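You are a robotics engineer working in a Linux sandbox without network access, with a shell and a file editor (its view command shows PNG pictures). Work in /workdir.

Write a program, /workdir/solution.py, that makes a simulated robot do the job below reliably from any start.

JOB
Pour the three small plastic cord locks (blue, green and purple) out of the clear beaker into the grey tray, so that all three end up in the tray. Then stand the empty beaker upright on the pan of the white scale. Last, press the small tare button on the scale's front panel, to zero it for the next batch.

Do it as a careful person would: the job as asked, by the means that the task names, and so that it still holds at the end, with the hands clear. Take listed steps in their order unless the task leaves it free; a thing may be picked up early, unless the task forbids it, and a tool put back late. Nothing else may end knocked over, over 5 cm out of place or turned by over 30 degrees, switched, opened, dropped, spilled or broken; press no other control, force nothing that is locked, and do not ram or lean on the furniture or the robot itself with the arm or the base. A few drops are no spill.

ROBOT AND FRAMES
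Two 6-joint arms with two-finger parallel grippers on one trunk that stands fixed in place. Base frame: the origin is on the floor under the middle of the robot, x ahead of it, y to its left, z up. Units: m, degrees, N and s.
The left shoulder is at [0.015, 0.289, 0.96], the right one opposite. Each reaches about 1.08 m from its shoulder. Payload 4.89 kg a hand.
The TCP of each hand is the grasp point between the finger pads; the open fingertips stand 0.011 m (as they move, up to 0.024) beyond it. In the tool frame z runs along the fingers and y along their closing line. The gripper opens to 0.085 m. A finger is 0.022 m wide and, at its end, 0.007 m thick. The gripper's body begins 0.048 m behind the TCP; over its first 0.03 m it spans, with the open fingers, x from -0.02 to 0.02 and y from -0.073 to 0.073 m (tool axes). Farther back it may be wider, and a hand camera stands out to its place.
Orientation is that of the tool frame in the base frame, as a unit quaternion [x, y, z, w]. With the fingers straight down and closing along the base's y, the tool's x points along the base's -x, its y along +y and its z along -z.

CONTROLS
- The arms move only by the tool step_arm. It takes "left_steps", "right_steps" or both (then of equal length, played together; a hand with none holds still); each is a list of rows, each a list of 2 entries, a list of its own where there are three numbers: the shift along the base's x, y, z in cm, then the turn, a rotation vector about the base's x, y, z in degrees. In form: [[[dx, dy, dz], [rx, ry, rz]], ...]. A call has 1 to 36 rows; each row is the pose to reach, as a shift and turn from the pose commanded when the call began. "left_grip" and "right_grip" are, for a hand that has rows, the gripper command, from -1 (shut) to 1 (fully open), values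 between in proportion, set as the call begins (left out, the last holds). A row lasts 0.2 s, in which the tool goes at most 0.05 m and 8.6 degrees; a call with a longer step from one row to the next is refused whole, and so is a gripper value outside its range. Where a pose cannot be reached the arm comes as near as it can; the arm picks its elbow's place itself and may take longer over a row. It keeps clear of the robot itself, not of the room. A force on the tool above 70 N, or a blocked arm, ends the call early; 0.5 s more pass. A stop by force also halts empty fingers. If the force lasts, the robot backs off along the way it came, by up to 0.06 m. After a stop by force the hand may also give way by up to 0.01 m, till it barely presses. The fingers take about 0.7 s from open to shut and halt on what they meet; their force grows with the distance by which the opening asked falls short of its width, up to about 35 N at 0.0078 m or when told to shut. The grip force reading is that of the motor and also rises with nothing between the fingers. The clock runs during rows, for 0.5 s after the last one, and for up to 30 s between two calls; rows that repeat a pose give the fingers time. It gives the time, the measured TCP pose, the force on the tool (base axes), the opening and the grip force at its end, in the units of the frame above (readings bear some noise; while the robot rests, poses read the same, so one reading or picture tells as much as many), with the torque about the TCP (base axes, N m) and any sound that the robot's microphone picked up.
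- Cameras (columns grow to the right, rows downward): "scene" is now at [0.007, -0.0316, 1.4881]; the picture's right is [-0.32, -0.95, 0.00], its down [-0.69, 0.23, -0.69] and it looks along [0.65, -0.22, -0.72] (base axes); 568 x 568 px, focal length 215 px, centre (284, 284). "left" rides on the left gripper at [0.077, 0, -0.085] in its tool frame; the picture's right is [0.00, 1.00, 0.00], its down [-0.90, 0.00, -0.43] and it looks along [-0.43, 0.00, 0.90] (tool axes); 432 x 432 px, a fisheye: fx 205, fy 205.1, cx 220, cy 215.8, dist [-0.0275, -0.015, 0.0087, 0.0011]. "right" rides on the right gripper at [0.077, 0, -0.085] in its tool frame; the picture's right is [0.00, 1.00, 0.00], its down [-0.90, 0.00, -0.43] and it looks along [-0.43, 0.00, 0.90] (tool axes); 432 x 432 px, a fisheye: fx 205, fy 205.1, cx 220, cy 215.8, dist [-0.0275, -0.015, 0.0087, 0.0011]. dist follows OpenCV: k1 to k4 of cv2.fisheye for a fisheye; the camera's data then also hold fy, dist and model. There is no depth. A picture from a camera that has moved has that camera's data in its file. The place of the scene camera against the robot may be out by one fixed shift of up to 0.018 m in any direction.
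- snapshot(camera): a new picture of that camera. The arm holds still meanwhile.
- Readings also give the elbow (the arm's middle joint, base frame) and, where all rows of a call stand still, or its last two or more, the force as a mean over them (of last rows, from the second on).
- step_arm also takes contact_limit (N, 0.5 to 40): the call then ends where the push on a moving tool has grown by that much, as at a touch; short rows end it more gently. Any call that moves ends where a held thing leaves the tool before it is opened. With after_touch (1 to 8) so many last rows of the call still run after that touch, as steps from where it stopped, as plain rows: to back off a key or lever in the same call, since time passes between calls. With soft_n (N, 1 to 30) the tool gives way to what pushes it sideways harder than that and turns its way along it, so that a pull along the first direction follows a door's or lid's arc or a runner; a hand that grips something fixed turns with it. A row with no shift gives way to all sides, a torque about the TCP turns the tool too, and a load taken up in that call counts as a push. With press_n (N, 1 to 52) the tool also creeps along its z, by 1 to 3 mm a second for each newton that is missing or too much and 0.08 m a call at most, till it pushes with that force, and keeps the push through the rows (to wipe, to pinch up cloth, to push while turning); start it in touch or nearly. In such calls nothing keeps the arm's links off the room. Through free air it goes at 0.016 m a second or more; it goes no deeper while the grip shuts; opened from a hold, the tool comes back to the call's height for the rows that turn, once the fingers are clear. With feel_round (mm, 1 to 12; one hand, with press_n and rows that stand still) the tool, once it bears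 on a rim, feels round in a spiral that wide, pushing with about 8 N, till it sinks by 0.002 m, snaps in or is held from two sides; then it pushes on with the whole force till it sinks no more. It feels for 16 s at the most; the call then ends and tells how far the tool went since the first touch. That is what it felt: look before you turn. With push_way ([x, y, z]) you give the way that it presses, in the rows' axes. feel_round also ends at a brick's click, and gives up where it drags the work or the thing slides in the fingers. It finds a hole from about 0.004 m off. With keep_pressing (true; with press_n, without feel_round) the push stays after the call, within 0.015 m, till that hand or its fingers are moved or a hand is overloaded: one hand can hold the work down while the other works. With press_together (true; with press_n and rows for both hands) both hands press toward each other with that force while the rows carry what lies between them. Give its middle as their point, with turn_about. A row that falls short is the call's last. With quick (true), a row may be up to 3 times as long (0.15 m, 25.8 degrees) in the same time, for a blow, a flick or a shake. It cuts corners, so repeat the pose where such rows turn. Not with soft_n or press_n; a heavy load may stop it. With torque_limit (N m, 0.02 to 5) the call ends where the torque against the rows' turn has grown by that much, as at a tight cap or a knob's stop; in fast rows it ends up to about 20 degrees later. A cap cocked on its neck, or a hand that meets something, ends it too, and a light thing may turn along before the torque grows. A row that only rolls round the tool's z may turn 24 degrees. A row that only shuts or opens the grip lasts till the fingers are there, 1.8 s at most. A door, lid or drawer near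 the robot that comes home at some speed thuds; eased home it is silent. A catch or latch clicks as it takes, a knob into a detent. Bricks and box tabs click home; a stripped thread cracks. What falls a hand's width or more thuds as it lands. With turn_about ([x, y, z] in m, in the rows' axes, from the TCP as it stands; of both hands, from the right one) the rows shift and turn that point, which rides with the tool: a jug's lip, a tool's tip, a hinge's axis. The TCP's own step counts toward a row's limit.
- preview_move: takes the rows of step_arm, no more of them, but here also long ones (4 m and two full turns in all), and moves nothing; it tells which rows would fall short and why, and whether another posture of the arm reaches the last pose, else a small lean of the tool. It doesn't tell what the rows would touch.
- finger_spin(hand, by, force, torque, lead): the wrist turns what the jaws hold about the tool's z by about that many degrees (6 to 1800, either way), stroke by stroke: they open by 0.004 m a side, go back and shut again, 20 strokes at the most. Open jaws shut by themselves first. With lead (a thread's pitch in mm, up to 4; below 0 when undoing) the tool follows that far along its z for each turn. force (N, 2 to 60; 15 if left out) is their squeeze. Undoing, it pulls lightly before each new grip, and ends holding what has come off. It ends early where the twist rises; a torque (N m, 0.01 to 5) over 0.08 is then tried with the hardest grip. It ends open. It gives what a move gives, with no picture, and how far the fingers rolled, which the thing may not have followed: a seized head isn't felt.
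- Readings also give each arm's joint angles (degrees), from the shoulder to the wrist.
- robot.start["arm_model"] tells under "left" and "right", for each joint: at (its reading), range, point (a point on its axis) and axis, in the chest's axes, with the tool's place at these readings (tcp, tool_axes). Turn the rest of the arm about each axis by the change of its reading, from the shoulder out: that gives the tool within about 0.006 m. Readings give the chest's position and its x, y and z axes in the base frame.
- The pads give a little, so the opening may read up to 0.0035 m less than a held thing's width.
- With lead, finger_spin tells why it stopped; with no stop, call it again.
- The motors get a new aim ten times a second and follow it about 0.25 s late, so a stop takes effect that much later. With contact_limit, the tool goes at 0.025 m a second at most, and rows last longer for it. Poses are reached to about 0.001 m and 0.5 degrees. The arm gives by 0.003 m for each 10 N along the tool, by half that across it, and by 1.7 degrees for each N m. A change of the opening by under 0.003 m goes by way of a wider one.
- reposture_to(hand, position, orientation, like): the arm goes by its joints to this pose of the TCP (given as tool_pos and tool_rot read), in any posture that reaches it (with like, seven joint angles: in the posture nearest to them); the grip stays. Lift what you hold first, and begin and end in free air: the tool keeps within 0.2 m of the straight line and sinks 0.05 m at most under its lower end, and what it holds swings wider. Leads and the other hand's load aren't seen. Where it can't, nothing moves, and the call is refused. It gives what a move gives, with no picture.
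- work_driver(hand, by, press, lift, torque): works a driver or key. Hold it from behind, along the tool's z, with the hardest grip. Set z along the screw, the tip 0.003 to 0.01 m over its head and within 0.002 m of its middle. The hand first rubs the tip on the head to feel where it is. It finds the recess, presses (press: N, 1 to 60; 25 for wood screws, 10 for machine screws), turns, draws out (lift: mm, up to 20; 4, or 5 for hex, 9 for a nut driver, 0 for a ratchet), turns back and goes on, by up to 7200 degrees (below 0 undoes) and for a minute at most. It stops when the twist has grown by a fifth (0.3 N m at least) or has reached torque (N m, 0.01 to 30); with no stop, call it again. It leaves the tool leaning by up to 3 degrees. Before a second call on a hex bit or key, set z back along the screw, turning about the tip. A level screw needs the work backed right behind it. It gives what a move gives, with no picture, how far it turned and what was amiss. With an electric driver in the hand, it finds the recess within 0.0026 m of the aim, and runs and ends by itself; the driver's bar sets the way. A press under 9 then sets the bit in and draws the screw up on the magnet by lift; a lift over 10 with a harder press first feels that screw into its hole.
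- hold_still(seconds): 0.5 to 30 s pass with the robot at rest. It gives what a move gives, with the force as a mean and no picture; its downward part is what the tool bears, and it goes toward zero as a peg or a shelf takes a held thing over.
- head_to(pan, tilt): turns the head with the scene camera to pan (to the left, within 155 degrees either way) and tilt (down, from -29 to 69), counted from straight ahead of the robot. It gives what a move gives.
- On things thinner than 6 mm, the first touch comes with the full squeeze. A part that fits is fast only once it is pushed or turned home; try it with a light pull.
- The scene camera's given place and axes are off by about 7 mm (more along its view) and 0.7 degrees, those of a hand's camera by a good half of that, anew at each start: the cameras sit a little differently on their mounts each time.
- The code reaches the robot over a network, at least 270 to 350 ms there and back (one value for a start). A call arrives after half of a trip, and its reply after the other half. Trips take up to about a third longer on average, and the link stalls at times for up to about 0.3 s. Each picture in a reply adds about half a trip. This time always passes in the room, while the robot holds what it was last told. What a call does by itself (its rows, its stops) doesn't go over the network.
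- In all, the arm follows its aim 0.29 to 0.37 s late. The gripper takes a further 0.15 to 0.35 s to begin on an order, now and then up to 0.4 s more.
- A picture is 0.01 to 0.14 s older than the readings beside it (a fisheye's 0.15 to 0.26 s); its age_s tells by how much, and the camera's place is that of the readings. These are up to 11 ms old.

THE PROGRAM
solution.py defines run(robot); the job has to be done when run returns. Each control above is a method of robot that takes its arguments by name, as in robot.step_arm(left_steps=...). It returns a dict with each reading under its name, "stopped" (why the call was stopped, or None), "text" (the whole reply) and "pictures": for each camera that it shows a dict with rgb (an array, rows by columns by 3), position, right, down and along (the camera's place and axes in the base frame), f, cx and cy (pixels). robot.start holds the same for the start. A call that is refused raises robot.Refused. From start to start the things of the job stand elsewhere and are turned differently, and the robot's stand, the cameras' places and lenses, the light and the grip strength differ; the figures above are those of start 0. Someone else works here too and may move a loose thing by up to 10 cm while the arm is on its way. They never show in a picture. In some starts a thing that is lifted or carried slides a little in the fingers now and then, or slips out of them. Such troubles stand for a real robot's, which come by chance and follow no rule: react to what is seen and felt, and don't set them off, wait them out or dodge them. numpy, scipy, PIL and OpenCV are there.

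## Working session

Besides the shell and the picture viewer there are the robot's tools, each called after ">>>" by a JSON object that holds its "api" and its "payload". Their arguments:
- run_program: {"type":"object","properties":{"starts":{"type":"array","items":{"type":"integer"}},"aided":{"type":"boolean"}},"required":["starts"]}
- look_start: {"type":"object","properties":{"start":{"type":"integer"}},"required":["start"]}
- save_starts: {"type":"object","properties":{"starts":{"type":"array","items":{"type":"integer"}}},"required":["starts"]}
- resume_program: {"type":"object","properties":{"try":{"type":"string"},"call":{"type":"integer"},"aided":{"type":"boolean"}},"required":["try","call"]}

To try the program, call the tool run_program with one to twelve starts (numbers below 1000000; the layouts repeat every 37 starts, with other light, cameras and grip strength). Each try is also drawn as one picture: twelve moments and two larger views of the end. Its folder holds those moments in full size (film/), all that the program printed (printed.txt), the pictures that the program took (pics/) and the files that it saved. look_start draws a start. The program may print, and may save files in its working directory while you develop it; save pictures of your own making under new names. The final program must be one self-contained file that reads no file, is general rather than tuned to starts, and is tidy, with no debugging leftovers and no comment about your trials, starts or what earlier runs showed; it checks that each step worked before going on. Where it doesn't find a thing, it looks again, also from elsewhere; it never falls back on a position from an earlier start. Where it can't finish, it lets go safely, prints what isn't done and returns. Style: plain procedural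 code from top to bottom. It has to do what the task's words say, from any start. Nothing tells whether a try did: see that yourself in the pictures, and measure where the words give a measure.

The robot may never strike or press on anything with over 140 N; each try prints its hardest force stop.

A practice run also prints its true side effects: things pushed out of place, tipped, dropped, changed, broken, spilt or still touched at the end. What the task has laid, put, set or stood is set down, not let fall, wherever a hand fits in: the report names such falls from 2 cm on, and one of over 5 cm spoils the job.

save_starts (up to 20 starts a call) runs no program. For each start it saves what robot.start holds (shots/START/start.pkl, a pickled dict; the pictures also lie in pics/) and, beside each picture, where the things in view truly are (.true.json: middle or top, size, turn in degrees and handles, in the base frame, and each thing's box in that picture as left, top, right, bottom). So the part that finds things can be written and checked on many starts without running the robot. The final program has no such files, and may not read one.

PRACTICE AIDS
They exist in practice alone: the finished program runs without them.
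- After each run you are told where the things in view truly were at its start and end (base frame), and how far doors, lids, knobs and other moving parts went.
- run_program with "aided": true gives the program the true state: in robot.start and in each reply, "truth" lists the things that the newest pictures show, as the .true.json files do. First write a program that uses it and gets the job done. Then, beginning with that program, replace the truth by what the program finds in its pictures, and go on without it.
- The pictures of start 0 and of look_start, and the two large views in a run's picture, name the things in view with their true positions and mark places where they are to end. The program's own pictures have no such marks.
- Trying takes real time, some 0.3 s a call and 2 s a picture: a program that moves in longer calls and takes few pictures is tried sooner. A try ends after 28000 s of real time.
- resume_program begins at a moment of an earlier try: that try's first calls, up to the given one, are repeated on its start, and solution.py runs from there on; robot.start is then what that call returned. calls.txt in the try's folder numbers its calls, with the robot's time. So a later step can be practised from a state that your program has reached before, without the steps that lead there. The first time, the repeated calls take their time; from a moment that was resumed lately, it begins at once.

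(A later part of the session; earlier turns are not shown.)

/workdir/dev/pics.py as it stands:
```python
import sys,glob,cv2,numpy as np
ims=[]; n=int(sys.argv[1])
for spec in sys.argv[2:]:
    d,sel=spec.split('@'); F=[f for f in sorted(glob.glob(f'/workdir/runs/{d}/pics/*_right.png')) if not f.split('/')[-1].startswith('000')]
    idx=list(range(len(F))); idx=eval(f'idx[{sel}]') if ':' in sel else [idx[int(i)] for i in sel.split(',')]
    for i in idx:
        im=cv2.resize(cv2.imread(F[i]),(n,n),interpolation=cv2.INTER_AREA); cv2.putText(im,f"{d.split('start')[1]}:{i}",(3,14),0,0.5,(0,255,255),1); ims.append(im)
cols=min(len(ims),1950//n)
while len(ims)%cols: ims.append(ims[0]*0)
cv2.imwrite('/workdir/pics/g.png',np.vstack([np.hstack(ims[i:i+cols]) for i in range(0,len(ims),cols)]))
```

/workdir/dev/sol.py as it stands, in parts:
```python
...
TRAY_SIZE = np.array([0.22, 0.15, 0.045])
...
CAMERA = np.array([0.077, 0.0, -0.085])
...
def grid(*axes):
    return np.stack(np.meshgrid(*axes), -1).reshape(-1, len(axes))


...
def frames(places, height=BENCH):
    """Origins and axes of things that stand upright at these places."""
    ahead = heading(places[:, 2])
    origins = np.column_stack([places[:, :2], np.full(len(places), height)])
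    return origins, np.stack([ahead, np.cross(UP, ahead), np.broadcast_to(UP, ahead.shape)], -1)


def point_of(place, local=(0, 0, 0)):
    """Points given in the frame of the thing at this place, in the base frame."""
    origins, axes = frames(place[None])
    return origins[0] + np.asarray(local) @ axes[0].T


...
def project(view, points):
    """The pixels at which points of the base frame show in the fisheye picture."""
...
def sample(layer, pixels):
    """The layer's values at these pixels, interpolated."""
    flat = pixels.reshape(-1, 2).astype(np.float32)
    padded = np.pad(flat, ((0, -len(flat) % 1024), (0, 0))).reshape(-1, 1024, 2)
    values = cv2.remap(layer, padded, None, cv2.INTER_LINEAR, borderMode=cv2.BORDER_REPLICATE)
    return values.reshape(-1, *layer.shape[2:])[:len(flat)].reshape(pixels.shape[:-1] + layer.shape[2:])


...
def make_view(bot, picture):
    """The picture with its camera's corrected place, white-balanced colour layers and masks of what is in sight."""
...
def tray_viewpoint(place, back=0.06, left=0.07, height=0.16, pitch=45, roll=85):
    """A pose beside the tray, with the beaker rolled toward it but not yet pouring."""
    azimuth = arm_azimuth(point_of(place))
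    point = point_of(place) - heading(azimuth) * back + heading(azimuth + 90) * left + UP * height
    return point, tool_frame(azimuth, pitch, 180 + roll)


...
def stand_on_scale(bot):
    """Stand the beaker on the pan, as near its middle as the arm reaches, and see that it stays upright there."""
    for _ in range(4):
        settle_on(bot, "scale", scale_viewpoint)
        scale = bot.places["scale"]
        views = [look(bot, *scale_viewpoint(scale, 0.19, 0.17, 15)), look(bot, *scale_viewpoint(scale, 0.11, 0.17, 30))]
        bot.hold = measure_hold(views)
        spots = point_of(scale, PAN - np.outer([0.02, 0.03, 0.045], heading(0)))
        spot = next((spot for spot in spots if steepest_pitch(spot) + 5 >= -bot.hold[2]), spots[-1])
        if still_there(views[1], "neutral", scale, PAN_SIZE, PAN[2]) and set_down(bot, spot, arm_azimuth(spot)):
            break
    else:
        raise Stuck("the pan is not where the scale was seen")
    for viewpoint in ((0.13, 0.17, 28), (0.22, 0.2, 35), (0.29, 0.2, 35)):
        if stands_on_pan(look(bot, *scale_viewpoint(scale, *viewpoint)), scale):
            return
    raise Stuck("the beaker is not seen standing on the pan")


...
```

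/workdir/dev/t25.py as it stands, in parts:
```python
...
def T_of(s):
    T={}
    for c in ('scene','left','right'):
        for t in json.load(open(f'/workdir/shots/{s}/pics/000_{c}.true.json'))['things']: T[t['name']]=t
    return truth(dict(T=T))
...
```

View /workdir/runs/023_start60/film.png

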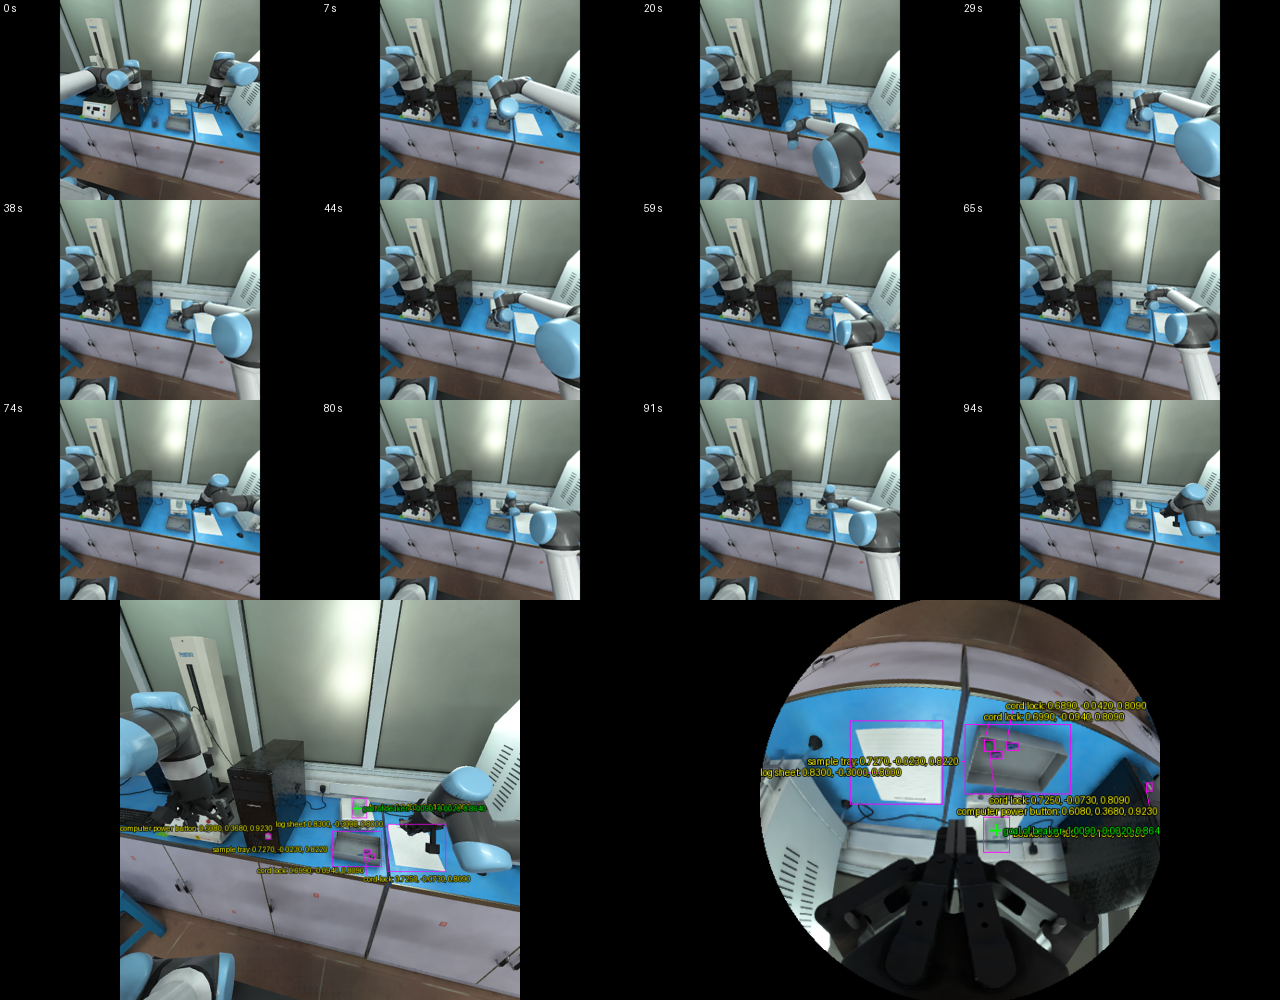

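```bash
cd /workdir && sed -i 's/np.outer(\[0.02, 0.03, 0.045\], heading(0))/np.outer([0.02, 0.028, 0.035], heading(0))/' dev/sol.py && cp dev/sol.py solution.py && diff dev/sol_018.py solution.py; python -m pyflakes solution.py 2>&1 | head; grep -n "open(\|pickle\|truth" solution.py; awk 'length>130' solution.py | wc -l
```

```text
28a29
> REACHES, PITCHES_AT_REACH = (0.925, 0.99, 1.04), (35, 20, 5)
129a131,135
> def steepest_pitch(point):
>     """How far the fingers can be pitched down with the right arm still reaching the point."""
>     return np.interp(np.linalg.norm(point[:2] - SHOULDER), REACHES, PITCHES_AT_REACH)
> 
> 
579c585
<     turn = tool_frame(azimuth, np.clip(-bot.hold[2], 5, 35))
---
>     turn = tool_frame(azimuth, np.clip(-bot.hold[2], 5, steepest_pitch(spot)))
595c601
<     for tries_left in range(4, -1, -1):
---
>     for tries_left in range(7, -1, -1):
664,665c670,671
<     """Stand the beaker on the pan and see that it stays upright there."""
<     for _ in range(3):
---
>     """Stand the beaker on the pan, as near its middle as the arm reaches, and see that it stays upright there."""
>     for _ in range(4):
670,673c676,679
<         pan = point_of(scale, PAN)
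<         if still_there(views[1], "neutral", scale, PAN_SIZE, PAN[2]):
<             if set_down(bot, pan - heading(arm_azimuth(pan)) * 0.02, arm_azimuth(pan)):
<                 break
---
>         spots = point_of(scale, PAN - np.outer([0.02, 0.028, 0.035], heading(0)))
>         spot = next((spot for spot in spots if steepest_pitch(spot) + 5 >= -bot.hold[2]), spots[-1])
>         if still_there(views[1], "neutral", scale, PAN_SIZE, PAN[2]) and set_down(bot, spot, arm_azimuth(spot)):
>             break
python3.13: No module named pyflakes
0
```

>>> {"api": "run_program", "payload": {"starts": [1013,1014,1015,1016,1017,1018,1019,1020,1021,1022,1023,1024]}}

```text
start 1013: the program ran to its end; ended at 93 s after 48 calls; force stops 0; side effects: none; picture: runs/024_start1013/film.png
truly, at the start (base frame, m): beaker middle [0.68, 0.199, 0.845], turned -90.0 degrees; sample tray middle [0.721, -0.051, 0.822], turned -96.0 degrees; cord lock middle [0.662, 0.2, 0.809], turned -92.0 degrees; cord lock middle [0.68, 0.2, 0.809], turned -90.0 degrees; cord lock middle [0.698, 0.2, 0.809], turned -88.0 degrees; parts scale pan top [1.009, -0.002, 0.864], turned -82.0 degrees; computer power button middle [0.608, 0.368, 0.923], slid to -0.0 (shut 0.0, open 0.003); computer middle [0.838, 0.41, 1.012], turned -90.0 degrees
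truly, at the end (base frame, m): beaker middle [0.991, -0.003, 0.909], turned -87.0 degrees; sample tray middle [0.721, -0.051, 0.822], turned -96.0 degrees; cord lock middle [0.714, -0.137, 0.809], turned -109.0 degrees; cord lock middle [0.665, -0.115, 0.809], turned -123.0 degrees; cord lock middle [0.695, -0.079, 0.809], turned 138.0 degrees; parts scale pan top [1.009, -0.002, 0.864], turned -82.0 degrees; computer power button middle [0.608, 0.368, 0.923], slid to -0.0 (shut 0.0, open 0.003); log sheet middle [0.83, -0.3, 0.8]
truly, parts that move: computer power button slides from 0 (shut) to 3 (open) mm: -0 at the start, -0 to -0 on the way, -0 at the end; parts scale tare button slides from 0 (shut) to 3 (open) mm: -0 at the start, -0 to 2.8 on the way, -0 at the end; computer bench fourth door turns from 0 (shut) to 100 (open) degrees: 0 at the start, 0 to 0 on the way, 0 at the end
Done: the cord locks are in the tray, the beaker stands on the scale and the scale reads zero.

start 1014: the program ran to its end; ended at 92 s after 48 calls; force stops 0; side effects: none; picture: runs/024_start1014/film.png
truly, at the start (base frame, m): beaker middle [0.58, 0.149, 0.845], turned -90.0 degrees; sample tray middle [0.582, -0.071, 0.823], turned -34.0 degrees; cord lock middle [0.562, 0.15, 0.809], turned -92.0 degrees; cord lock middle [0.58, 0.15, 0.809], turned -90.0 degrees; cord lock middle [0.598, 0.15, 0.809], turned -88.0 degrees; parts scale pan top [0.909, -0.052, 0.864], turned -82.0 degrees; computer power button middle [0.508, 0.318, 0.923], slid to -0.0 (shut 0.0, open 0.003); computer middle [0.738, 0.36, 1.012], turned -90.0 degrees
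truly, at the end (base frame, m): beaker middle [0.888, -0.055, 0.909], turned -82.0 degrees; sample tray middle [0.582, -0.071, 0.823], turned -34.0 degrees; cord lock middle [0.574, -0.135, 0.81], turned -27.0 degrees; cord lock middle [0.614, -0.122, 0.81], turned -5.0 degrees; cord lock middle [0.537, -0.1, 0.81], turned -172.0 degrees; parts scale pan top [0.909, -0.052, 0.864], turned -82.0 degrees; computer power button middle [0.508, 0.318, 0.923], slid to -0.0 (shut 0.0, open 0.003); log sheet middle [0.73, -0.35, 0.8]; computer middle [0.738, 0.36, 1.012], turned -90.0 degrees; pull tester up button middle [0.564, 0.647, 0.954], slid to -0.0 (shut 0.0, open 0.003)
truly, parts that move: computer power button slides from 0 (shut) to 3 (open) mm: -0 at the start, -0 to -0 on the way, -0 at the end; pull tester up button slides from 0 (shut) to 3 (open) mm: -0 at the start, -0 to -0 on the way, -0 at the end; parts scale tare button slides from 0 (shut) to 3 (open) mm: -0 at the start, -0 to 2.7 on the way, -0 at the end; computer bench fourth door turns from 0 (shut) to 100 (open) degrees: 0 at the start, 0 to 0 on the way, 0 at the end
Done: the cord locks are in the tray, the beaker stands on the scale and the scale reads zero.

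start 1015: the program ran to its end; ended at 92 s after 48 calls; force stops 0; side effects: none; picture: runs/024_start1015/film.png
truly, at the start (base frame, m): beaker middle [0.63, 0.149, 0.845], turned -90.0 degrees; sample tray middle [0.672, -0.093, 0.822], turned 39.0 degrees; cord lock middle [0.612, 0.15, 0.809], turned -92.0 degrees; cord lock middle [0.63, 0.15, 0.809], turned -90.0 degrees; cord lock middle [0.648, 0.15, 0.809], turned -88.0 degrees; parts scale pan top [0.959, -0.052, 0.864], turned -82.0 degrees; computer power button middle [0.558, 0.318, 0.923], slid to -0.0 (shut 0.0, open 0.003); computer middle [0.788, 0.36, 1.012], turned -90.0 degrees
truly, at the end (base frame, m): beaker middle [0.934, -0.056, 0.909], turned -92.0 degrees; sample tray middle [0.672, -0.093, 0.822], turned 39.0 degrees; cord lock middle [0.636, -0.154, 0.812], turned -32.0 degrees; cord lock middle [0.646, -0.134, 0.809], turned 76.0 degrees; cord lock middle [0.671, -0.09, 0.809], turned 124.0 degrees; parts scale pan top [0.959, -0.052, 0.864], turned -82.0 degrees; computer power button middle [0.558, 0.318, 0.923], slid to -0.0 (shut 0.0, open 0.003); log sheet middle [0.78, -0.35, 0.8]
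truly, parts that move: computer power button slides from 0 (shut) to 3 (open) mm: -0 at the start, -0 to -0 on the way, -0 at the end; computer bench fourth door turns from 0 (shut) to 100 (open) degrees: 0 at the start, 0 to 0 on the way, 0 at the end; parts scale tare button slides from 0 (shut) to 3 (open) mm: -0 at the start, -0 to 2.7 on the way, -0 at the end
Done: the cord locks are in the tray, the beaker stands on the scale and the scale reads zero.

start 1016: the program ran to its end; ended at 92 s after 48 calls; force stops 0; side effects: none; picture: runs/024_start1016/film.png
truly, at the start (base frame, m): beaker middle [0.63, 0.099, 0.845], turned -90.0 degrees; sample tray middle [0.659, -0.144, 0.822], turned 84.0 degrees; cord lock middle [0.612, 0.1, 0.809], turned -92.0 degrees; cord lock middle [0.63, 0.1, 0.809], turned -90.0 degrees; cord lock middle [0.648, 0.1, 0.809], turned -88.0 degrees; parts scale pan top [0.959, -0.102, 0.864], turned -82.0 degrees; computer power button middle [0.558, 0.268, 0.923], slid to -0.0 (shut 0.0, open 0.003); computer middle [0.788, 0.31, 1.012], turned -90.0 degrees
truly, at the end (base frame, m): beaker middle [0.933, -0.11, 0.909], turned -91.0 degrees; sample tray middle [0.659, -0.144, 0.822], turned 84.0 degrees; cord lock middle [0.644, -0.19, 0.809], turned 160.0 degrees; cord lock middle [0.621, -0.153, 0.809], turned 70.0 degrees; cord lock middle [0.669, -0.159, 0.812], turned -75.0 degrees; parts scale pan top [0.959, -0.102, 0.864], turned -82.0 degrees; computer power button middle [0.558, 0.268, 0.923], slid to -0.0 (shut 0.0, open 0.003); log sheet middle [0.78, -0.4, 0.8]; pull tester up button middle [0.614, 0.597, 0.954], slid to -0.0 (shut 0.0, open 0.003)
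truly, parts that move: computer power button slides from 0 (shut) to 3 (open) mm: -0 at the start, -0 to -0 on the way, -0 at the end; pull tester up button slides from 0 (shut) to 3 (open) mm: -0 at the start, -0 to -0 on the way, -0 at the end; parts scale tare button slides from 0 (shut) to 3 (open) mm: -0 at the start, -0 to 2.6 on the way, -0 at the end; computer bench fourth door turns from 0 (shut) to 100 (open) degrees: 0 at the start, 0 to 0 on the way, 0 at the end
Done: the cord locks are in the tray, the beaker stands on the scale and the scale reads zero.

start 1017: the program ran to its end; ended at 157 s after 78 calls; force stops 0; side effects: none; picture: runs/024_start1017/film.png
truly, at the start (base frame, m): beaker middle [0.68, 0.199, 0.845], turned -90.0 degrees; sample tray middle [0.726, -0.048, 0.822], turned 117.0 degrees; cord lock middle [0.662, 0.2, 0.809], turned -92.0 degrees; cord lock middle [0.68, 0.2, 0.809], turned -90.0 degrees; cord lock middle [0.698, 0.2, 0.809], turned -88.0 degrees; parts scale pan top [1.009, -0.002, 0.864], turned -82.0 degrees; computer power button middle [0.608, 0.368, 0.923], slid to -0.0 (shut 0.0, open 0.003); computer middle [0.838, 0.41, 1.012], turned -90.0 degrees
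truly, at the end (base frame, m): beaker middle [0.681, 0.2, 0.845], turned -91.0 degrees; sample tray middle [0.726, -0.048, 0.822], turned 117.0 degrees; cord lock middle [0.689, -0.121, 0.818], turned 71.0 degrees; cord lock middle [0.751, -0.116, 0.809], turned -84.0 degrees; cord lock middle [0.715, -0.125, 0.812], turned 138.0 degrees; parts scale pan top [1.009, -0.002, 0.864], turned -82.0 degrees; computer power button middle [0.608, 0.368, 0.923], slid to -0.0 (shut 0.0, open 0.003); log sheet middle [0.83, -0.3, 0.8]
truly, parts that move: computer power button slides from 0 (shut) to 3 (open) mm: -0 at the start, -0 to -0 on the way, -0 at the end; parts scale tare button slides from 0 (shut) to 3 (open) mm: -0 at the start, -0 to -0 on the way, -0 at the end; computer bench fourth door turns from 0 (shut) to 100 (open) degrees: 0 at the start, 0 to 0 on the way, 0 at the end
Not done: pouring the cord locks into the tray, standing the beaker on the scale, taring the scale. Reason: not seen in the tray: the green cord lock.

start 1018: the program ran to its end; ended at 93 s after 48 calls; force stops 0; side effects: none; picture: runs/024_start1018/film.png
truly, at the start (base frame, m): beaker middle [0.68, 0.199, 0.845], turned -90.0 degrees; sample tray middle [0.731, -0.04, 0.822], turned 112.0 degrees; cord lock middle [0.662, 0.2, 0.809], turned -92.0 degrees; cord lock middle [0.68, 0.2, 0.809], turned -90.0 degrees; cord lock middle [0.698, 0.2, 0.809], turned -88.0 degrees; parts scale pan top [1.009, -0.002, 0.864], turned -82.0 degrees; computer power button middle [0.608, 0.368, 0.923], slid to -0.0 (shut 0.0, open 0.003); computer middle [0.838, 0.41, 1.012], turned -90.0 degrees
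truly, at the end (base frame, m): beaker middle [0.988, -0.004, 0.909], turned -91.0 degrees; sample tray middle [0.731, -0.04, 0.822], turned 112.0 degrees; cord lock middle [0.714, -0.099, 0.809], turned -152.0 degrees; cord lock middle [0.704, -0.057, 0.809], turned 60.0 degrees; cord lock middle [0.764, -0.044, 0.809], turned 36.0 degrees; parts scale pan top [1.008, -0.001, 0.864], turned -82.0 degrees; computer power button middle [0.608, 0.368, 0.923], slid to -0.0 (shut 0.0, open 0.003); log sheet middle [0.83, -0.3, 0.8]
truly, parts that move: computer power button slides from 0 (shut) to 3 (open) mm: -0 at the start, -0 to -0 on the way, -0 at the end; parts scale tare button slides from 0 (shut) to 3 (open) mm: -0 at the start, -0 to 2.2 on the way, -0 at the end; computer bench fourth door turns from 0 (shut) to 100 (open) degrees: 0 at the start, 0 to 0 on the way, 0 at the end
Done: the cord locks are in the tray, the beaker stands on the scale and the scale reads zero.

start 1019: the program ran to its end; ended at 94 s after 48 calls; force stops 0; side effects: none; picture: runs/024_start1019/film.png
truly, at the start (base frame, m): beaker middle [0.63, 0.149, 0.845], turned -90.0 degrees; sample tray middle [0.618, -0.088, 0.823], turned 54.0 degrees; cord lock middle [0.612, 0.15, 0.809], turned -92.0 degrees; cord lock middle [0.63, 0.15, 0.809], turned -90.0 degrees; cord lock middle [0.648, 0.15, 0.809], turned -88.0 degrees; parts scale pan top [0.959, -0.052, 0.864], turned -82.0 degrees; computer power button middle [0.558, 0.318, 0.923], slid to -0.0 (shut 0.0, open 0.003); computer middle [0.788, 0.36, 1.012], turned -90.0 degrees; log sheet middle [0.78, -0.35, 0.8]
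truly, at the end (base frame, m): beaker middle [0.94, -0.055, 0.909], turned -90.0 degrees; sample tray middle [0.618, -0.088, 0.823], turned 54.0 degrees; cord lock middle [0.6, -0.154, 0.81], turned -135.0 degrees; cord lock middle [0.606, -0.108, 0.813], turned -161.0 degrees; cord lock middle [0.575, -0.096, 0.813], turned -171.0 degrees; parts scale pan top [0.959, -0.052, 0.864], turned -82.0 degrees; computer power button middle [0.558, 0.318, 0.923], slid to -0.0 (shut 0.0, open 0.003); log sheet middle [0.78, -0.35, 0.8]
truly, parts that move: computer power button slides from 0 (shut) to 3 (open) mm: -0 at the start, -0 to -0 on the way, -0 at the end; parts scale tare button slides from 0 (shut) to 3 (open) mm: -0 at the start, -0 to 2.6 on the way, -0 at the end; computer bench fourth door turns from 0 (shut) to 100 (open) degrees: 0 at the start, 0 to 0 on the way, 0 at the end
Done: the cord locks are in the tray, the beaker stands on the scale and the scale reads zero.

start 1020: the program ran to its end; ended at 94 s after 48 calls; force stops 0; side effects: none; picture: runs/024_start1020/film.png
truly, at the start (base frame, m): beaker middle [0.63, 0.199, 0.845], turned -90.0 degrees; sample tray middle [0.634, -0.049, 0.823], turned 42.0 degrees; cord lock middle [0.612, 0.2, 0.809], turned -92.0 degrees; cord lock middle [0.63, 0.2, 0.809], turned -90.0 degrees; cord lock middle [0.648, 0.2, 0.809], turned -88.0 degrees; parts scale pan top [0.959, -0.002, 0.864], turned -82.0 degrees; computer power button middle [0.558, 0.368, 0.923], slid to -0.0 (shut 0.0, open 0.003); computer middle [0.788, 0.41, 1.012], turned -90.0 degrees
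truly, at the end (base frame, m): beaker middle [0.936, -0.008, 0.909], turned -86.0 degrees; sample tray middle [0.634, -0.049, 0.823], turned 42.0 degrees; cord lock middle [0.562, -0.108, 0.813], turned -89.0 degrees; cord lock middle [0.619, -0.095, 0.81], turned -147.0 degrees; cord lock middle [0.64, -0.053, 0.81], turned -5.0 degrees; parts scale pan top [0.959, -0.002, 0.864], turned -82.0 degrees; computer power button middle [0.558, 0.368, 0.923], slid to -0.0 (shut 0.0, open 0.003); log sheet middle [0.78, -0.3, 0.8]
truly, parts that move: computer power button slides from 0 (shut) to 3 (open) mm: -0 at the start, -0 to -0 on the way, -0 at the end; parts scale tare button slides from 0 (shut) to 3 (open) mm: -0 at the start, -0 to 2.5 on the way, -0 at the end; computer bench fourth door turns from 0 (shut) to 100 (open) degrees: 0 at the start, 0 to 0 on the way, 0 at the end
Done: the cord locks are in the tray, the beaker stands on the scale and the scale reads zero.

start 1021: the program ran to its end; ended at 95 s after 48 calls; force stops 0; side effects: none; picture: runs/024_start1021/film.png
truly, at the start (base frame, m): beaker middle [0.63, 0.149, 0.845], turned -90.0 degrees; sample tray middle [0.649, -0.101, 0.822], turned 100.0 degrees; cord lock middle [0.612, 0.15, 0.809], turned -92.0 degrees; cord lock middle [0.63, 0.15, 0.809], turned -90.0 degrees; cord lock middle [0.648, 0.15, 0.809], turned -88.0 degrees; parts scale pan top [0.959, -0.052, 0.864], turned -82.0 degrees; computer power button middle [0.558, 0.318, 0.923], slid to -0.0 (shut 0.0, open 0.003)
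truly, at the end (base frame, m): beaker middle [0.939, -0.051, 0.909], turned -87.0 degrees; sample tray middle [0.649, -0.101, 0.822], turned 100.0 degrees; cord lock middle [0.621, -0.178, 0.809], turned -163.0 degrees; cord lock middle [0.629, -0.152, 0.815], turned -96.0 degrees; cord lock middle [0.673, -0.129, 0.809], turned 174.0 degrees; parts scale pan top [0.959, -0.052, 0.864], turned -82.0 degrees; computer power button middle [0.558, 0.318, 0.923], slid to -0.0 (shut 0.0, open 0.003); log sheet middle [0.78, -0.35, 0.8]
truly, parts that move: computer power button slides from 0 (shut) to 3 (open) mm: -0 at the start, -0 to -0 on the way, -0 at the end; parts scale tare button slides from 0 (shut) to 3 (open) mm: -0 at the start, -0 to 2.7 on the way, -0 at the end; computer bench fourth door turns from 0 (shut) to 100 (open) degrees: 0 at the start, 0 to 0 on the way, 0 at the end
Done: the cord locks are in the tray, the beaker stands on the scale and the scale reads zero.

start 1022: the program ran to its end; ended at 94 s after 48 calls; force stops 0; side effects: none; picture: runs/024_start1022/film.png
truly, at the start (base frame, m): beaker middle [0.68, 0.199, 0.845], turned -90.0 degrees; sample tray middle [0.727, -0.023, 0.822], turned 89.0 degrees; cord lock middle [0.662, 0.2, 0.809], turned -92.0 degrees; cord lock middle [0.68, 0.2, 0.809], turned -90.0 degrees; cord lock middle [0.698, 0.2, 0.809], turned -88.0 degrees; parts scale pan top [1.009, -0.002, 0.864], turned -82.0 degrees; computer power button middle [0.608, 0.368, 0.923], slid to -0.0 (shut 0.0, open 0.003); computer middle [0.838, 0.41, 1.012], turned -90.0 degrees
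truly, at the end (base frame, m): beaker middle [0.99, -0.005, 0.909], turned -87.0 degrees; sample tray middle [0.727, -0.023, 0.822], turned 89.0 degrees; cord lock middle [0.704, -0.102, 0.812], turned 42.0 degrees; cord lock middle [0.675, -0.084, 0.818], turned -104.0 degrees; cord lock middle [0.704, -0.059, 0.809], turned -123.0 degrees; parts scale pan top [1.009, -0.002, 0.864], turned -82.0 degrees; computer power button middle [0.608, 0.368, 0.923], slid to -0.0 (shut 0.0, open 0.003); log sheet middle [0.83, -0.3, 0.8]
truly, parts that move: computer power button slides from 0 (shut) to 3 (open) mm: -0 at the start, -0 to -0 on the way, -0 at the end; parts scale tare button slides from 0 (shut) to 3 (open) mm: -0 at the start, -0 to 2.6 on the way, -0 at the end; computer bench fourth door turns from 0 (shut) to 100 (open) degrees: 0 at the start, 0 to 0 on the way, 0 at the end
Done: the cord locks are in the tray, the beaker stands on the scale and the scale reads zero.

start 1023: the program ran to its end; ended at 96 s after 48 calls; force stops 0; side effects: none; picture: runs/024_start1023/film.png
truly, at the start (base frame, m): beaker middle [0.63, 0.199, 0.845], turned -90.0 degrees; sample tray middle [0.63, -0.04, 0.823], turned 152.0 degrees; cord lock middle [0.612, 0.2, 0.809], turned -92.0 degrees; cord lock middle [0.648, 0.2, 0.809], turned -88.0 degrees; parts scale pan top [0.959, -0.002, 0.864], turned -82.0 degrees; computer power button middle [0.558, 0.368, 0.923], slid to -0.0 (shut 0.0, open 0.003); computer middle [0.788, 0.41, 1.012], turned -90.0 degrees
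truly, at the end (base frame, m): beaker middle [0.936, -0.01, 0.909], turned -86.0 degrees; sample tray middle [0.63, -0.04, 0.823], turned 152.0 degrees; cord lock middle [0.621, -0.103, 0.81], turned 169.0 degrees; cord lock middle [0.652, -0.075, 0.81], turned 31.0 degrees; cord lock middle [0.576, -0.075, 0.813], turned 170.0 degrees; parts scale pan top [0.959, -0.002, 0.864], turned -82.0 degrees; computer power button middle [0.558, 0.368, 0.923], slid to -0.0 (shut 0.0, open 0.003); log sheet middle [0.78, -0.3, 0.8]
truly, parts that move: computer power button slides from 0 (shut) to 3 (open) mm: -0 at the start, -0 to -0 on the way, -0 at the end; parts scale tare button slides from 0 (shut) to 3 (open) mm: -0 at the start, -0 to 2.6 on the way, -0 at the end; computer bench fourth door turns from 0 (shut) to 100 (open) degrees: 0 at the start, 0 to 0 on the way, 0 at the end
Done: the cord locks are in the tray, the beaker stands on the scale and the scale reads zero.

start 1024: the program ran to its end; ended at 92 s after 48 calls; force stops 0; side effects: none; picture: runs/024_start1024/film.png
truly, at the start (base frame, m): beaker middle [0.63, 0.199, 0.845], turned -90.0 degrees; sample tray middle [0.615, -0.027, 0.823], turned -72.0 degrees; cord lock middle [0.612, 0.2, 0.809], turned -92.0 degrees; cord lock middle [0.63, 0.2, 0.809], turned -90.0 degrees; cord lock middle [0.648, 0.2, 0.809], turned -88.0 degrees; parts scale pan top [0.959, -0.002, 0.864], turned -82.0 degrees; computer power button middle [0.558, 0.368, 0.923], slid to -0.0 (shut 0.0, open 0.003); computer middle [0.788, 0.41, 1.012], turned -90.0 degrees
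truly, at the end (base frame, m): beaker middle [0.941, -0.002, 0.909], turned -85.0 degrees; sample tray middle [0.615, -0.027, 0.823], turned -72.0 degrees; cord lock middle [0.597, -0.128, 0.81], turned 105.0 degrees; cord lock middle [0.617, -0.098, 0.81], turned -133.0 degrees; cord lock middle [0.608, -0.041, 0.81], turned 102.0 degrees; parts scale pan top [0.959, -0.002, 0.864], turned -82.0 degrees; computer power button middle [0.558, 0.368, 0.923], slid to -0.0 (shut 0.0, open 0.003); log sheet middle [0.78, -0.3, 0.8]
truly, parts that move: computer power button slides from 0 (shut) to 3 (open) mm: -0 at the start, -0 to -0 on the way, -0 at the end; parts scale tare button slides from 0 (shut) to 3 (open) mm: -0 at the start, -0 to 2.7 on the way, -0 at the end; computer bench fourth door turns from 0 (shut) to 100 (open) degrees: 0 at the start, 0 to 0 on the way, 0 at the end
Done: the cord locks are in the tray, the beaker stands on the scale and the scale reads zero.
```

```bash
cd /workdir && ls runs/024_start1017/pics | head -70 | tr '\n' ' '; python dev/pics.py 432 024_start1017@0,7,8,9,10,11,14,15; cat dev/t25.py | head -30; cat dev/t22.py
```

```text
000_left.json 000_left.png 000_right.json 000_right.png 000_scene.json 000_scene.png 005_right.json 005_right.png 008_right.json 008_right.png 010_right.json 010_right.png 015_right.json 015_right.png 017_right.json 017_right.png 020_right.json 020_right.png 022_right.json 022_right.png 028_right.json 028_right.png 030_right.json 030_right.png 033_right.json 033_right.png 035_right.json 035_right.png 038_right.json 038_right.png 040_right.json 040_right.png 046_right.json 046_right.png 048_right.json 048_right.png 051_right.json 051_right.png 053_right.json 053_right.png 056_right.json 056_right.png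 058_right.json 058_right.png 064_right.json 064_right.png 066_right.json 066_right.png 069_right.json 069_right.png 071_right.json 071_right.png 074_right.json 074_right.png 076_right.json 076_right.png 081_right.json 081_right.png 084_right.json 084_right.png 086_right.json 086_right.png 088_right.json 088_right.png import sys; sys.path.insert(0,'/workdir/dev')
from off import *
import json
np.set_printoptions(linewidth=200,suppress=True,precision=0)
def T_of(s):
    T={}
    for c in ('scene','left','right'):
        for t in json.load(open(f'/workdir/shots/{s}/pics/000_{c}.true.json'))['things']: T[t['name']]=t
    return truth(dict(T=T))
if __name__=='__main__':
  hand=np.vstack(gripper_parts(.085)); rows=[]
  for s in range(37):
    P=T_of(s); grasp=point_of(P['beaker'])+UP*GRASP_HEIGHT; r=[]
    for az in (-12,0,12,24,36):
        sw=grasp+tool_frame(az,GRASP_PITCH).apply(hand)-np.outer([0,.02,.04,.07],heading(az))[:,None]
        r.append(gap_to(sw,P['tray'],TRAY_SIZE).min()*1e3)
    rows.append([s,*(P['beaker'][:2]*1e3),gap_to(grasp*[1,1,0]+UP*.82,P['tray'],TRAY_SIZE)*1e3,*r])
  R=np.array(rows); print(R[np.argsort(R[:,6])][:8])
import sys; sys.path.insert(0,'/workdir/dev')
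from off import *
import collections
np.set_printoptions(linewidth=200,suppress=True,precision=3)
rng=np.random.default_rng(0)
def tw(g,blur=0,noise=0,gamma=1):
    def f(im):
        x=im.astype(np.float32)
        if blur: x=cv2.GaussianBlur(x,(0,0),blur)
        x=255*(x/255)**gamma*np.float32(g)+rng.normal(0,1,x.shape)*noise*(im.max(2,keepdims=True)>3)
        return np.clip(x,0,255).astype(np.uint8)
    return f
TW=dict(none=None,blue=tw([.72,1.05,1.3]),warm=tw([1.3,1,.7]),green=tw([.88,1.15,.88]),mag=tw([1.12,.85,1.12]),dark=tw([.5]*3,noise=2),bright=tw([1.55]*3),blur=tw([1]*3,blur=1.5),noise=tw([1]*3,noise=8),glo=tw([1]*3,gamma=0.7),ghi=tw([1.15]*3,gamma=1.4))
BRIEF=1
def LIM(k): return {'cam':.85,'nolocks':0,'locks':3,'still tray':1,'still pan':1,'stands':1,'panel':.55,'ink0':2,'ink1':2}.get(k,-15 if 'hold' in k else THINGS[k.split('/')[1]].enough+.06 if '/' in k else 0)
def check(pat,name):
    R=collections.defaultdict(list)
    for d in sorted(glob.glob('/workdir/'+pat)):
        L,sure=run_views(d[9:],TW[name]); R['cam'].append((sure,0,d[14:])); panel=0
        for l in L:
            v=V(l); T=truth(l); tag=l['tag']; who=f"{d[14:]}:{l['i']}"
            def f(n,near):
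                s,p=fit(v,n,T[n] if near else None); R[tag+'/'+n].append((s,np.linalg.norm((p-T[n])[:2])*1e3,who))
            if tag=='get_ready':
                for n in THINGS: f(n,0)
            elif 'grasp_beaker' in tag: f('beaker',1)
            elif tag in('settle:pour','count_locks'): f('tray',1)
            elif tag=='settle:stand_on_scale': f('scale',1)
            elif tag=='tare': f('tray',1); f('scale',1)
            if tag=='count_locks': R['locks'].append((len(locks_in_tray(v,T['tray'])),0,who))
            if tag=='settle:pour' and not R.get('x'+d): R['nolocks'].append((-len(locks_in_tray(v,T['tray'])),0,who))
            if tag=='pour': R['still tray'].append((1.*still_there(v,'grey',T['tray'],TRAY_SIZE[:2],0.035),0,who))
            if tag=='stand_on_scale' and l['hold'] is None: R['stands'].append((1.*stands_on_pan(v,T['scale']),0,who))
            if tag=='stand_on_scale' and l['hold'] is not None and L[l['i']-1]['tag']==tag:
                R['still pan'].append((1.*still_there(v,'neutral',T['scale'],PAN_SIZE,PAN[2]),0,who))
            if tag in('pick_up','stand_on_scale') and l['hold'] is not None and L[l['i']-1]['tag']==tag:
                h=measure_hold([V(L[l['i']-1]),v]); c=np.array(l['T']['beaker']['centre']); ft,ax=held_frames(h[None],v['tcp'],v['turn'])
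                R['hold '+tag].append((-abs(np.degrees(np.arccos(ax[0][2,2]))-l['T']['beaker']['tilt']),np.linalg.norm(ft[0]+ax[0][:,2]*.045-c)*1e3,who))
            if tag=='read_panel':
                s,p=fit_panel(v,T['scale']+[.004,-.003,1]); R['panel'].append((s,np.linalg.norm((point_of(p,BUTTON)-point_of(T['scale'],BUTTON)))*1e3,who))
                w=ink_width(v,p); R['ink%d'%min(panel,1)].append(((w-ONE_DIGIT_INK)*1e3*(-1 if panel else 1),0,who)); panel+=1
    print('==',name)
    for k,r in R.items():
        a=min(r); b=max(r,key=lambda x:x[1])
        if BRIEF and a[0]>=LIM(k) and b[1]<(5 if k=='panel' or 'grasp' in k else 12): continue
        print(f'  {k:30s} n{len(r)} min {a[0]:.2f} ({a[2]}) med {np.median([x[0] for x in r]):.2f}'+(f'  err max {b[1]:.1f} ({b[2]}) med {np.median([x[1] for x in r]):.1f}' if b[1] else ''))
if __name__=='__main__':
    for n in sys.argv[2:]: check(sys.argv[1],n)
```

View /workdir/pics/g.png

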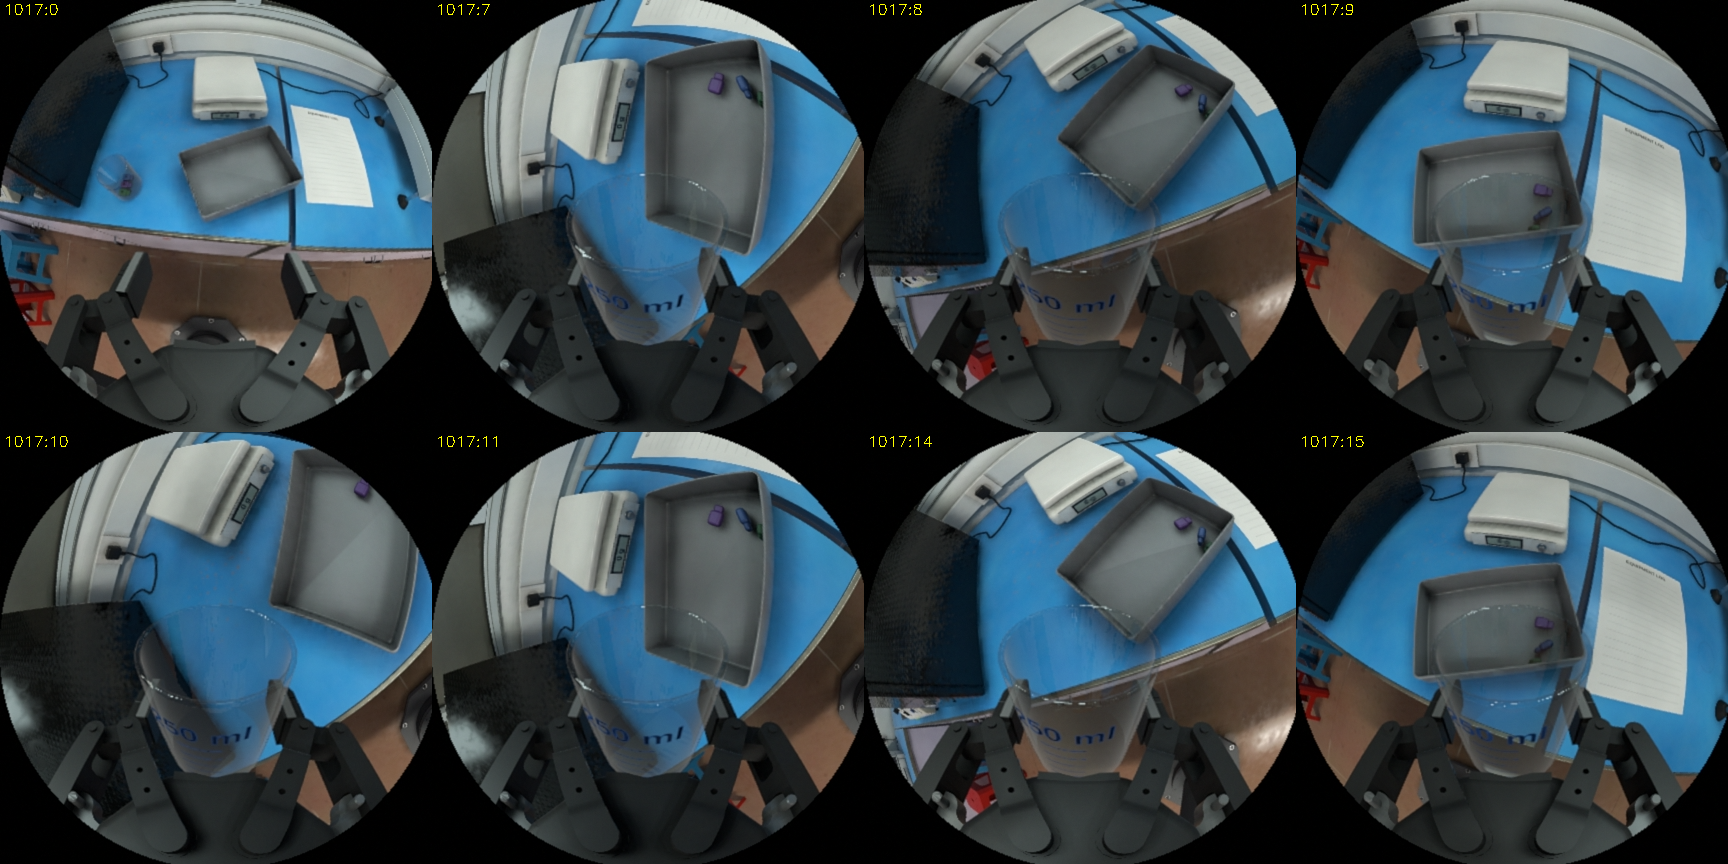

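```bash
cd /workdir && cat dev/off.py && cat > dev/t31.py <<'EOF'
import sys; sys.path.insert(0,'/workdir/dev')
from t26 import *
import itertools
J=json.load(open('/workdir/runs/024_start1017/pics/028_right.json'))
base=dict(f=205.,fy=205.,cx=216.,cy=216.,dist=[-0.0275,-0.015,0.0087,0.0011],rgb=np.full((432,432,3),100,np.uint8))
def cam(p,R):
    return dict(base,position=p+R.apply(CAMERA),right=R.apply([0,1,0]),down=R.apply([-.903,0,-.43]),along=R.apply([-.43,0,.903]))
def mask(hold):
    R=Rotation.identity(); bot=SimpleNamespace(now=dict(right_tool_pos=[0,0,0],right_tool_rot=[0,0,0,1],right_finger_gap=.066),camera_shift=np.zeros(3),gains=np.ones(3),hold=np.array(hold))
    return make_view(bot,cam(np.zeros(3),R))['bare']
MASK=mask([.042,0,-12.])
FLOOR=grid(np.linspace(-.1,.1,21),np.linspace(-.065,.065,14),[.012])
TR=[T_of(s)['tray'] for s in range(37)]
def seen(tray,vp):
    p,R=tray_viewpoint(tray,*vp); c=cam(p,R); pts=point_of(tray,FLOOR); e=c['position']
    top=pts+(e-pts)*((.845-pts[:,2])/(e[2]-pts[:,2]))[:,None]
    o,a=frames(tray[None]); loc=(top-o[0])@a[0]
    return (np.abs(loc[:,:2])<TRAY_SIZE[:2]/2-.006).all(1)&(sample(MASK,project(c,pts))>.99)
if __name__=='__main__':
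    old=[(.06,.07,.16,45,85),(0.13, 0.13, 0.15, 48, 45), (0.12, -0.03, 0.16, 48, 0), (0.0, 0.16, 0.17, 45, 75)]
    S=np.array([[seen(t,v) for t in TR] for v in old]); print('old',S.mean((1,2))*100,np.logical_or.accumulate(S).mean((1,2))*100,S.any(0).mean(1).min()*100)
    C=list(itertools.product((-.09,-.06,-.03,0,.03),(-.02,.02,.05,.08,.11),(.16,.2,.24),(45,52,58),(45,65,85)))
    A=np.array([[seen(t,v) for t in TR] for v in C])
    pickle.dump((C,A,S),open('/tmp/vp.pkl','wb'))
    for pit in (45,52,58):
        ok=np.array([c[3]<=pit for c in C]); m=A.mean((1,2))*ok
        print(pit,'alone',[(C[i],round(m[i]*100,1)) for i in np.argsort(-m)[:3]])
        u=S[0].copy()
        for k in range(3):
            m=(A|u).mean((1,2))*ok; i=m.argmax(); u|=A[i]; print('   +',C[i],round(m[i]*100,2),round(u.mean(1).min()*100,1))
EOF
python dev/t31.py
```

```text
import sys,time,pickle,glob; sys.path.insert(0,'/workdir/dev')
from sol import *; from data import logs
C=pickle.load(open('/workdir/dev/calib.pkl','rb'))
def V(l,hold='log'):
    sh=l['shift'] if 'shift' in l else C[l['run']]+[0,0.0011,0]
    return make_view(SimpleNamespace(now=l['state'],gains=l.get('gains',np.ones(3)),camera_shift=sh,hold=l.get('hold') if isinstance(hold,str) else hold),l['pic'])
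def truth(l):
    T=l['T']; p=np.array(T['parts scale pan']['top'][:2]+[T['parts scale pan']['yaw']+90]); p[:2]-=heading(p[2])[:2]*PAN[0]
    return dict(tray=np.array(T['sample tray']['centre'][:2]+[T['sample tray']['yaw']]),scale=p,beaker=np.array(T['beaker']['centre'][:2]+[0]))
def sheet(ims,cols,sc=1,out='/workdir/pics/g.png'):
    ims=list(ims)
    while len(ims)%cols: ims.append(ims[0]*0)
    cv2.imwrite(out,cv2.resize(np.vstack([np.hstack(ims[i:i+cols]) for i in range(0,len(ims),cols)]),None,fx=sc,fy=sc,interpolation=cv2.INTER_AREA))
def run_views(d,tweak=None):
    L=logs(d)
    if tweak:
        for l in L: l['pic']=dict(l['pic'],rgb=tweak(l['pic']['rgb']))
    v=V(dict(L[0],shift=np.zeros(3))); sure,sh=camera_error(v); g=colour_gains(v)
    for l in L: l['gains']=g; l['shift']=sh
    return L,sure
old [79. 90. 34. 69.] [79. 94. 95. 98.] 94.89795918367348
45 alone [((0.03, 0.11, 0.24, 45, 85), np.float64(98.1)), ((0.03, 0.08, 0.24, 45, 85), np.float64(97.3)), ((0, 0.08, 0.24, 45, 85), np.float64(97.0))]
   + (0.03, 0.11, 0.24, 45, 85) 99.63 99.0
   + (-0.06, -0.02, 0.2, 45, 65) 99.97 99.7
   + (-0.09, 0.02, 0.24, 45, 85) 100.0 100.0
52 alone [((0.03, 0.11, 0.24, 52, 85), np.float64(99.7)), ((0, 0.11, 0.24, 52, 85), np.float64(98.1)), ((0.03, 0.11, 0.24, 45, 85), np.float64(98.1))]
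   + (0.03, 0.11, 0.24, 52, 85) 99.72 98.6
   + (-0.09, 0.02, 0.24, 45, 85) 100.0 100.0
   + (-0.09, -0.02, 0.16, 45, 45) 100.0 100.0
58 alone [((0.03, 0.11, 0.24, 52, 85), np.float64(99.7)), ((0, 0.11, 0.24, 58, 85), np.float64(99.6)), ((0.03, 0.11, 0.24, 58, 85), np.float64(99.2))]
   + (0.03, 0.11, 0.24, 52, 85) 99.72 98.6
   + (-0.09, 0.02, 0.24, 45, 85) 100.0 100.0
   + (-0.09, -0.02, 0.16, 45, 45) 100.0 100.0
```

```bash
cd /workdir && cat > dev/t32.py <<'EOF'
import sys; sys.path.insert(0,'/workdir/dev')
from t31 import *
import t31
VP=[(.06,.07,.16,45,85),(0.02,0.1,0.22,52,85),(-0.07,0.02,0.22,46,85),(0.13, 0.13, 0.15, 48, 45),(-0.05,-0.02,0.19,45,60)]
for hold in ([.042,0,-12.],[.045,0,-35.],[.07,0,-12.]):
    t31.MASK=mask(hold)
    S=np.array([[seen(t,v) for t in TR] for v in VP]); print(hold,S.mean((1,2))*100,np.round(np.logical_or.accumulate(S).mean((1,2))*1e4),'twice',(S.sum(0)>=2).mean()*1e4)
for v in VP:
    Q=[]
    for t in TR+[TR[18]+[.08,.03,0],TR[8]-[.08,0,0],TR[8]-[0,.1,0]]:
        p,R=tray_viewpoint(t,*v); Q.append(ik(p,R,[26,34,0,73,-29,-95,v[4]]))
    Q=np.array(Q); print(v,Q[:37].min(0),Q[:37].max(0),Q[37:,3:5].ravel())
EOF
python dev/t32.py
```

```text
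[0.042, 0, -12.0] [79. 98. 89. 90. 30.] [7884. 9791. 9978. 9982. 9993.] twice 9915.425629711344
[0.045, 0, -35.0] [81. 99. 89. 91. 30.] [8142. 9918. 9963. 9977. 9988.] twice 9938.407795550653
[0.07, 0, -12.0] [ 96. 100.  90.  92.  36.] [ 9619.  9989.  9989.  9989. 10000.] twice 9966.905681191396
(0.06, 0.07, 0.16, 45, 85) [ 19.  14.  -0.  70. -30. -97.  90.] [ 33.  36.   0. 102. -20. -95.  92.] [ 52. -37. 105. -19. 101. -20.]
(0.02, 0.1, 0.22, 52, 85) [ 21.  21.  -0.  39. -56. -97.  92.] [ 35.  47.   0.  81. -40. -95.  95.] [  0. -73.  85. -39.  80. -40.]
(-0.07, 0.02, 0.22, 46, 85) [ 13.  25.  -0.  22. -57. -91.  86.] [ 26.  57.   0.  76. -34. -91.  86.] [  0. -62.  81. -33.  75. -35.]
(0.13, 0.13, 0.15, 48, 45) [  28.   13.   -0.   76.  -30. -104.   56.] [ 42.  32.   0. 104. -23. -99.  61.] [ 61. -36. 107. -22. 103. -23.]
(-0.05, -0.02, 0.19, 45, 60) [  9.  22.  -0.  43. -44. -88.  58.] [ 22.  49.   0.  86. -27. -88.  58.] [  0. -63.  90. -26.  85. -27.]
```

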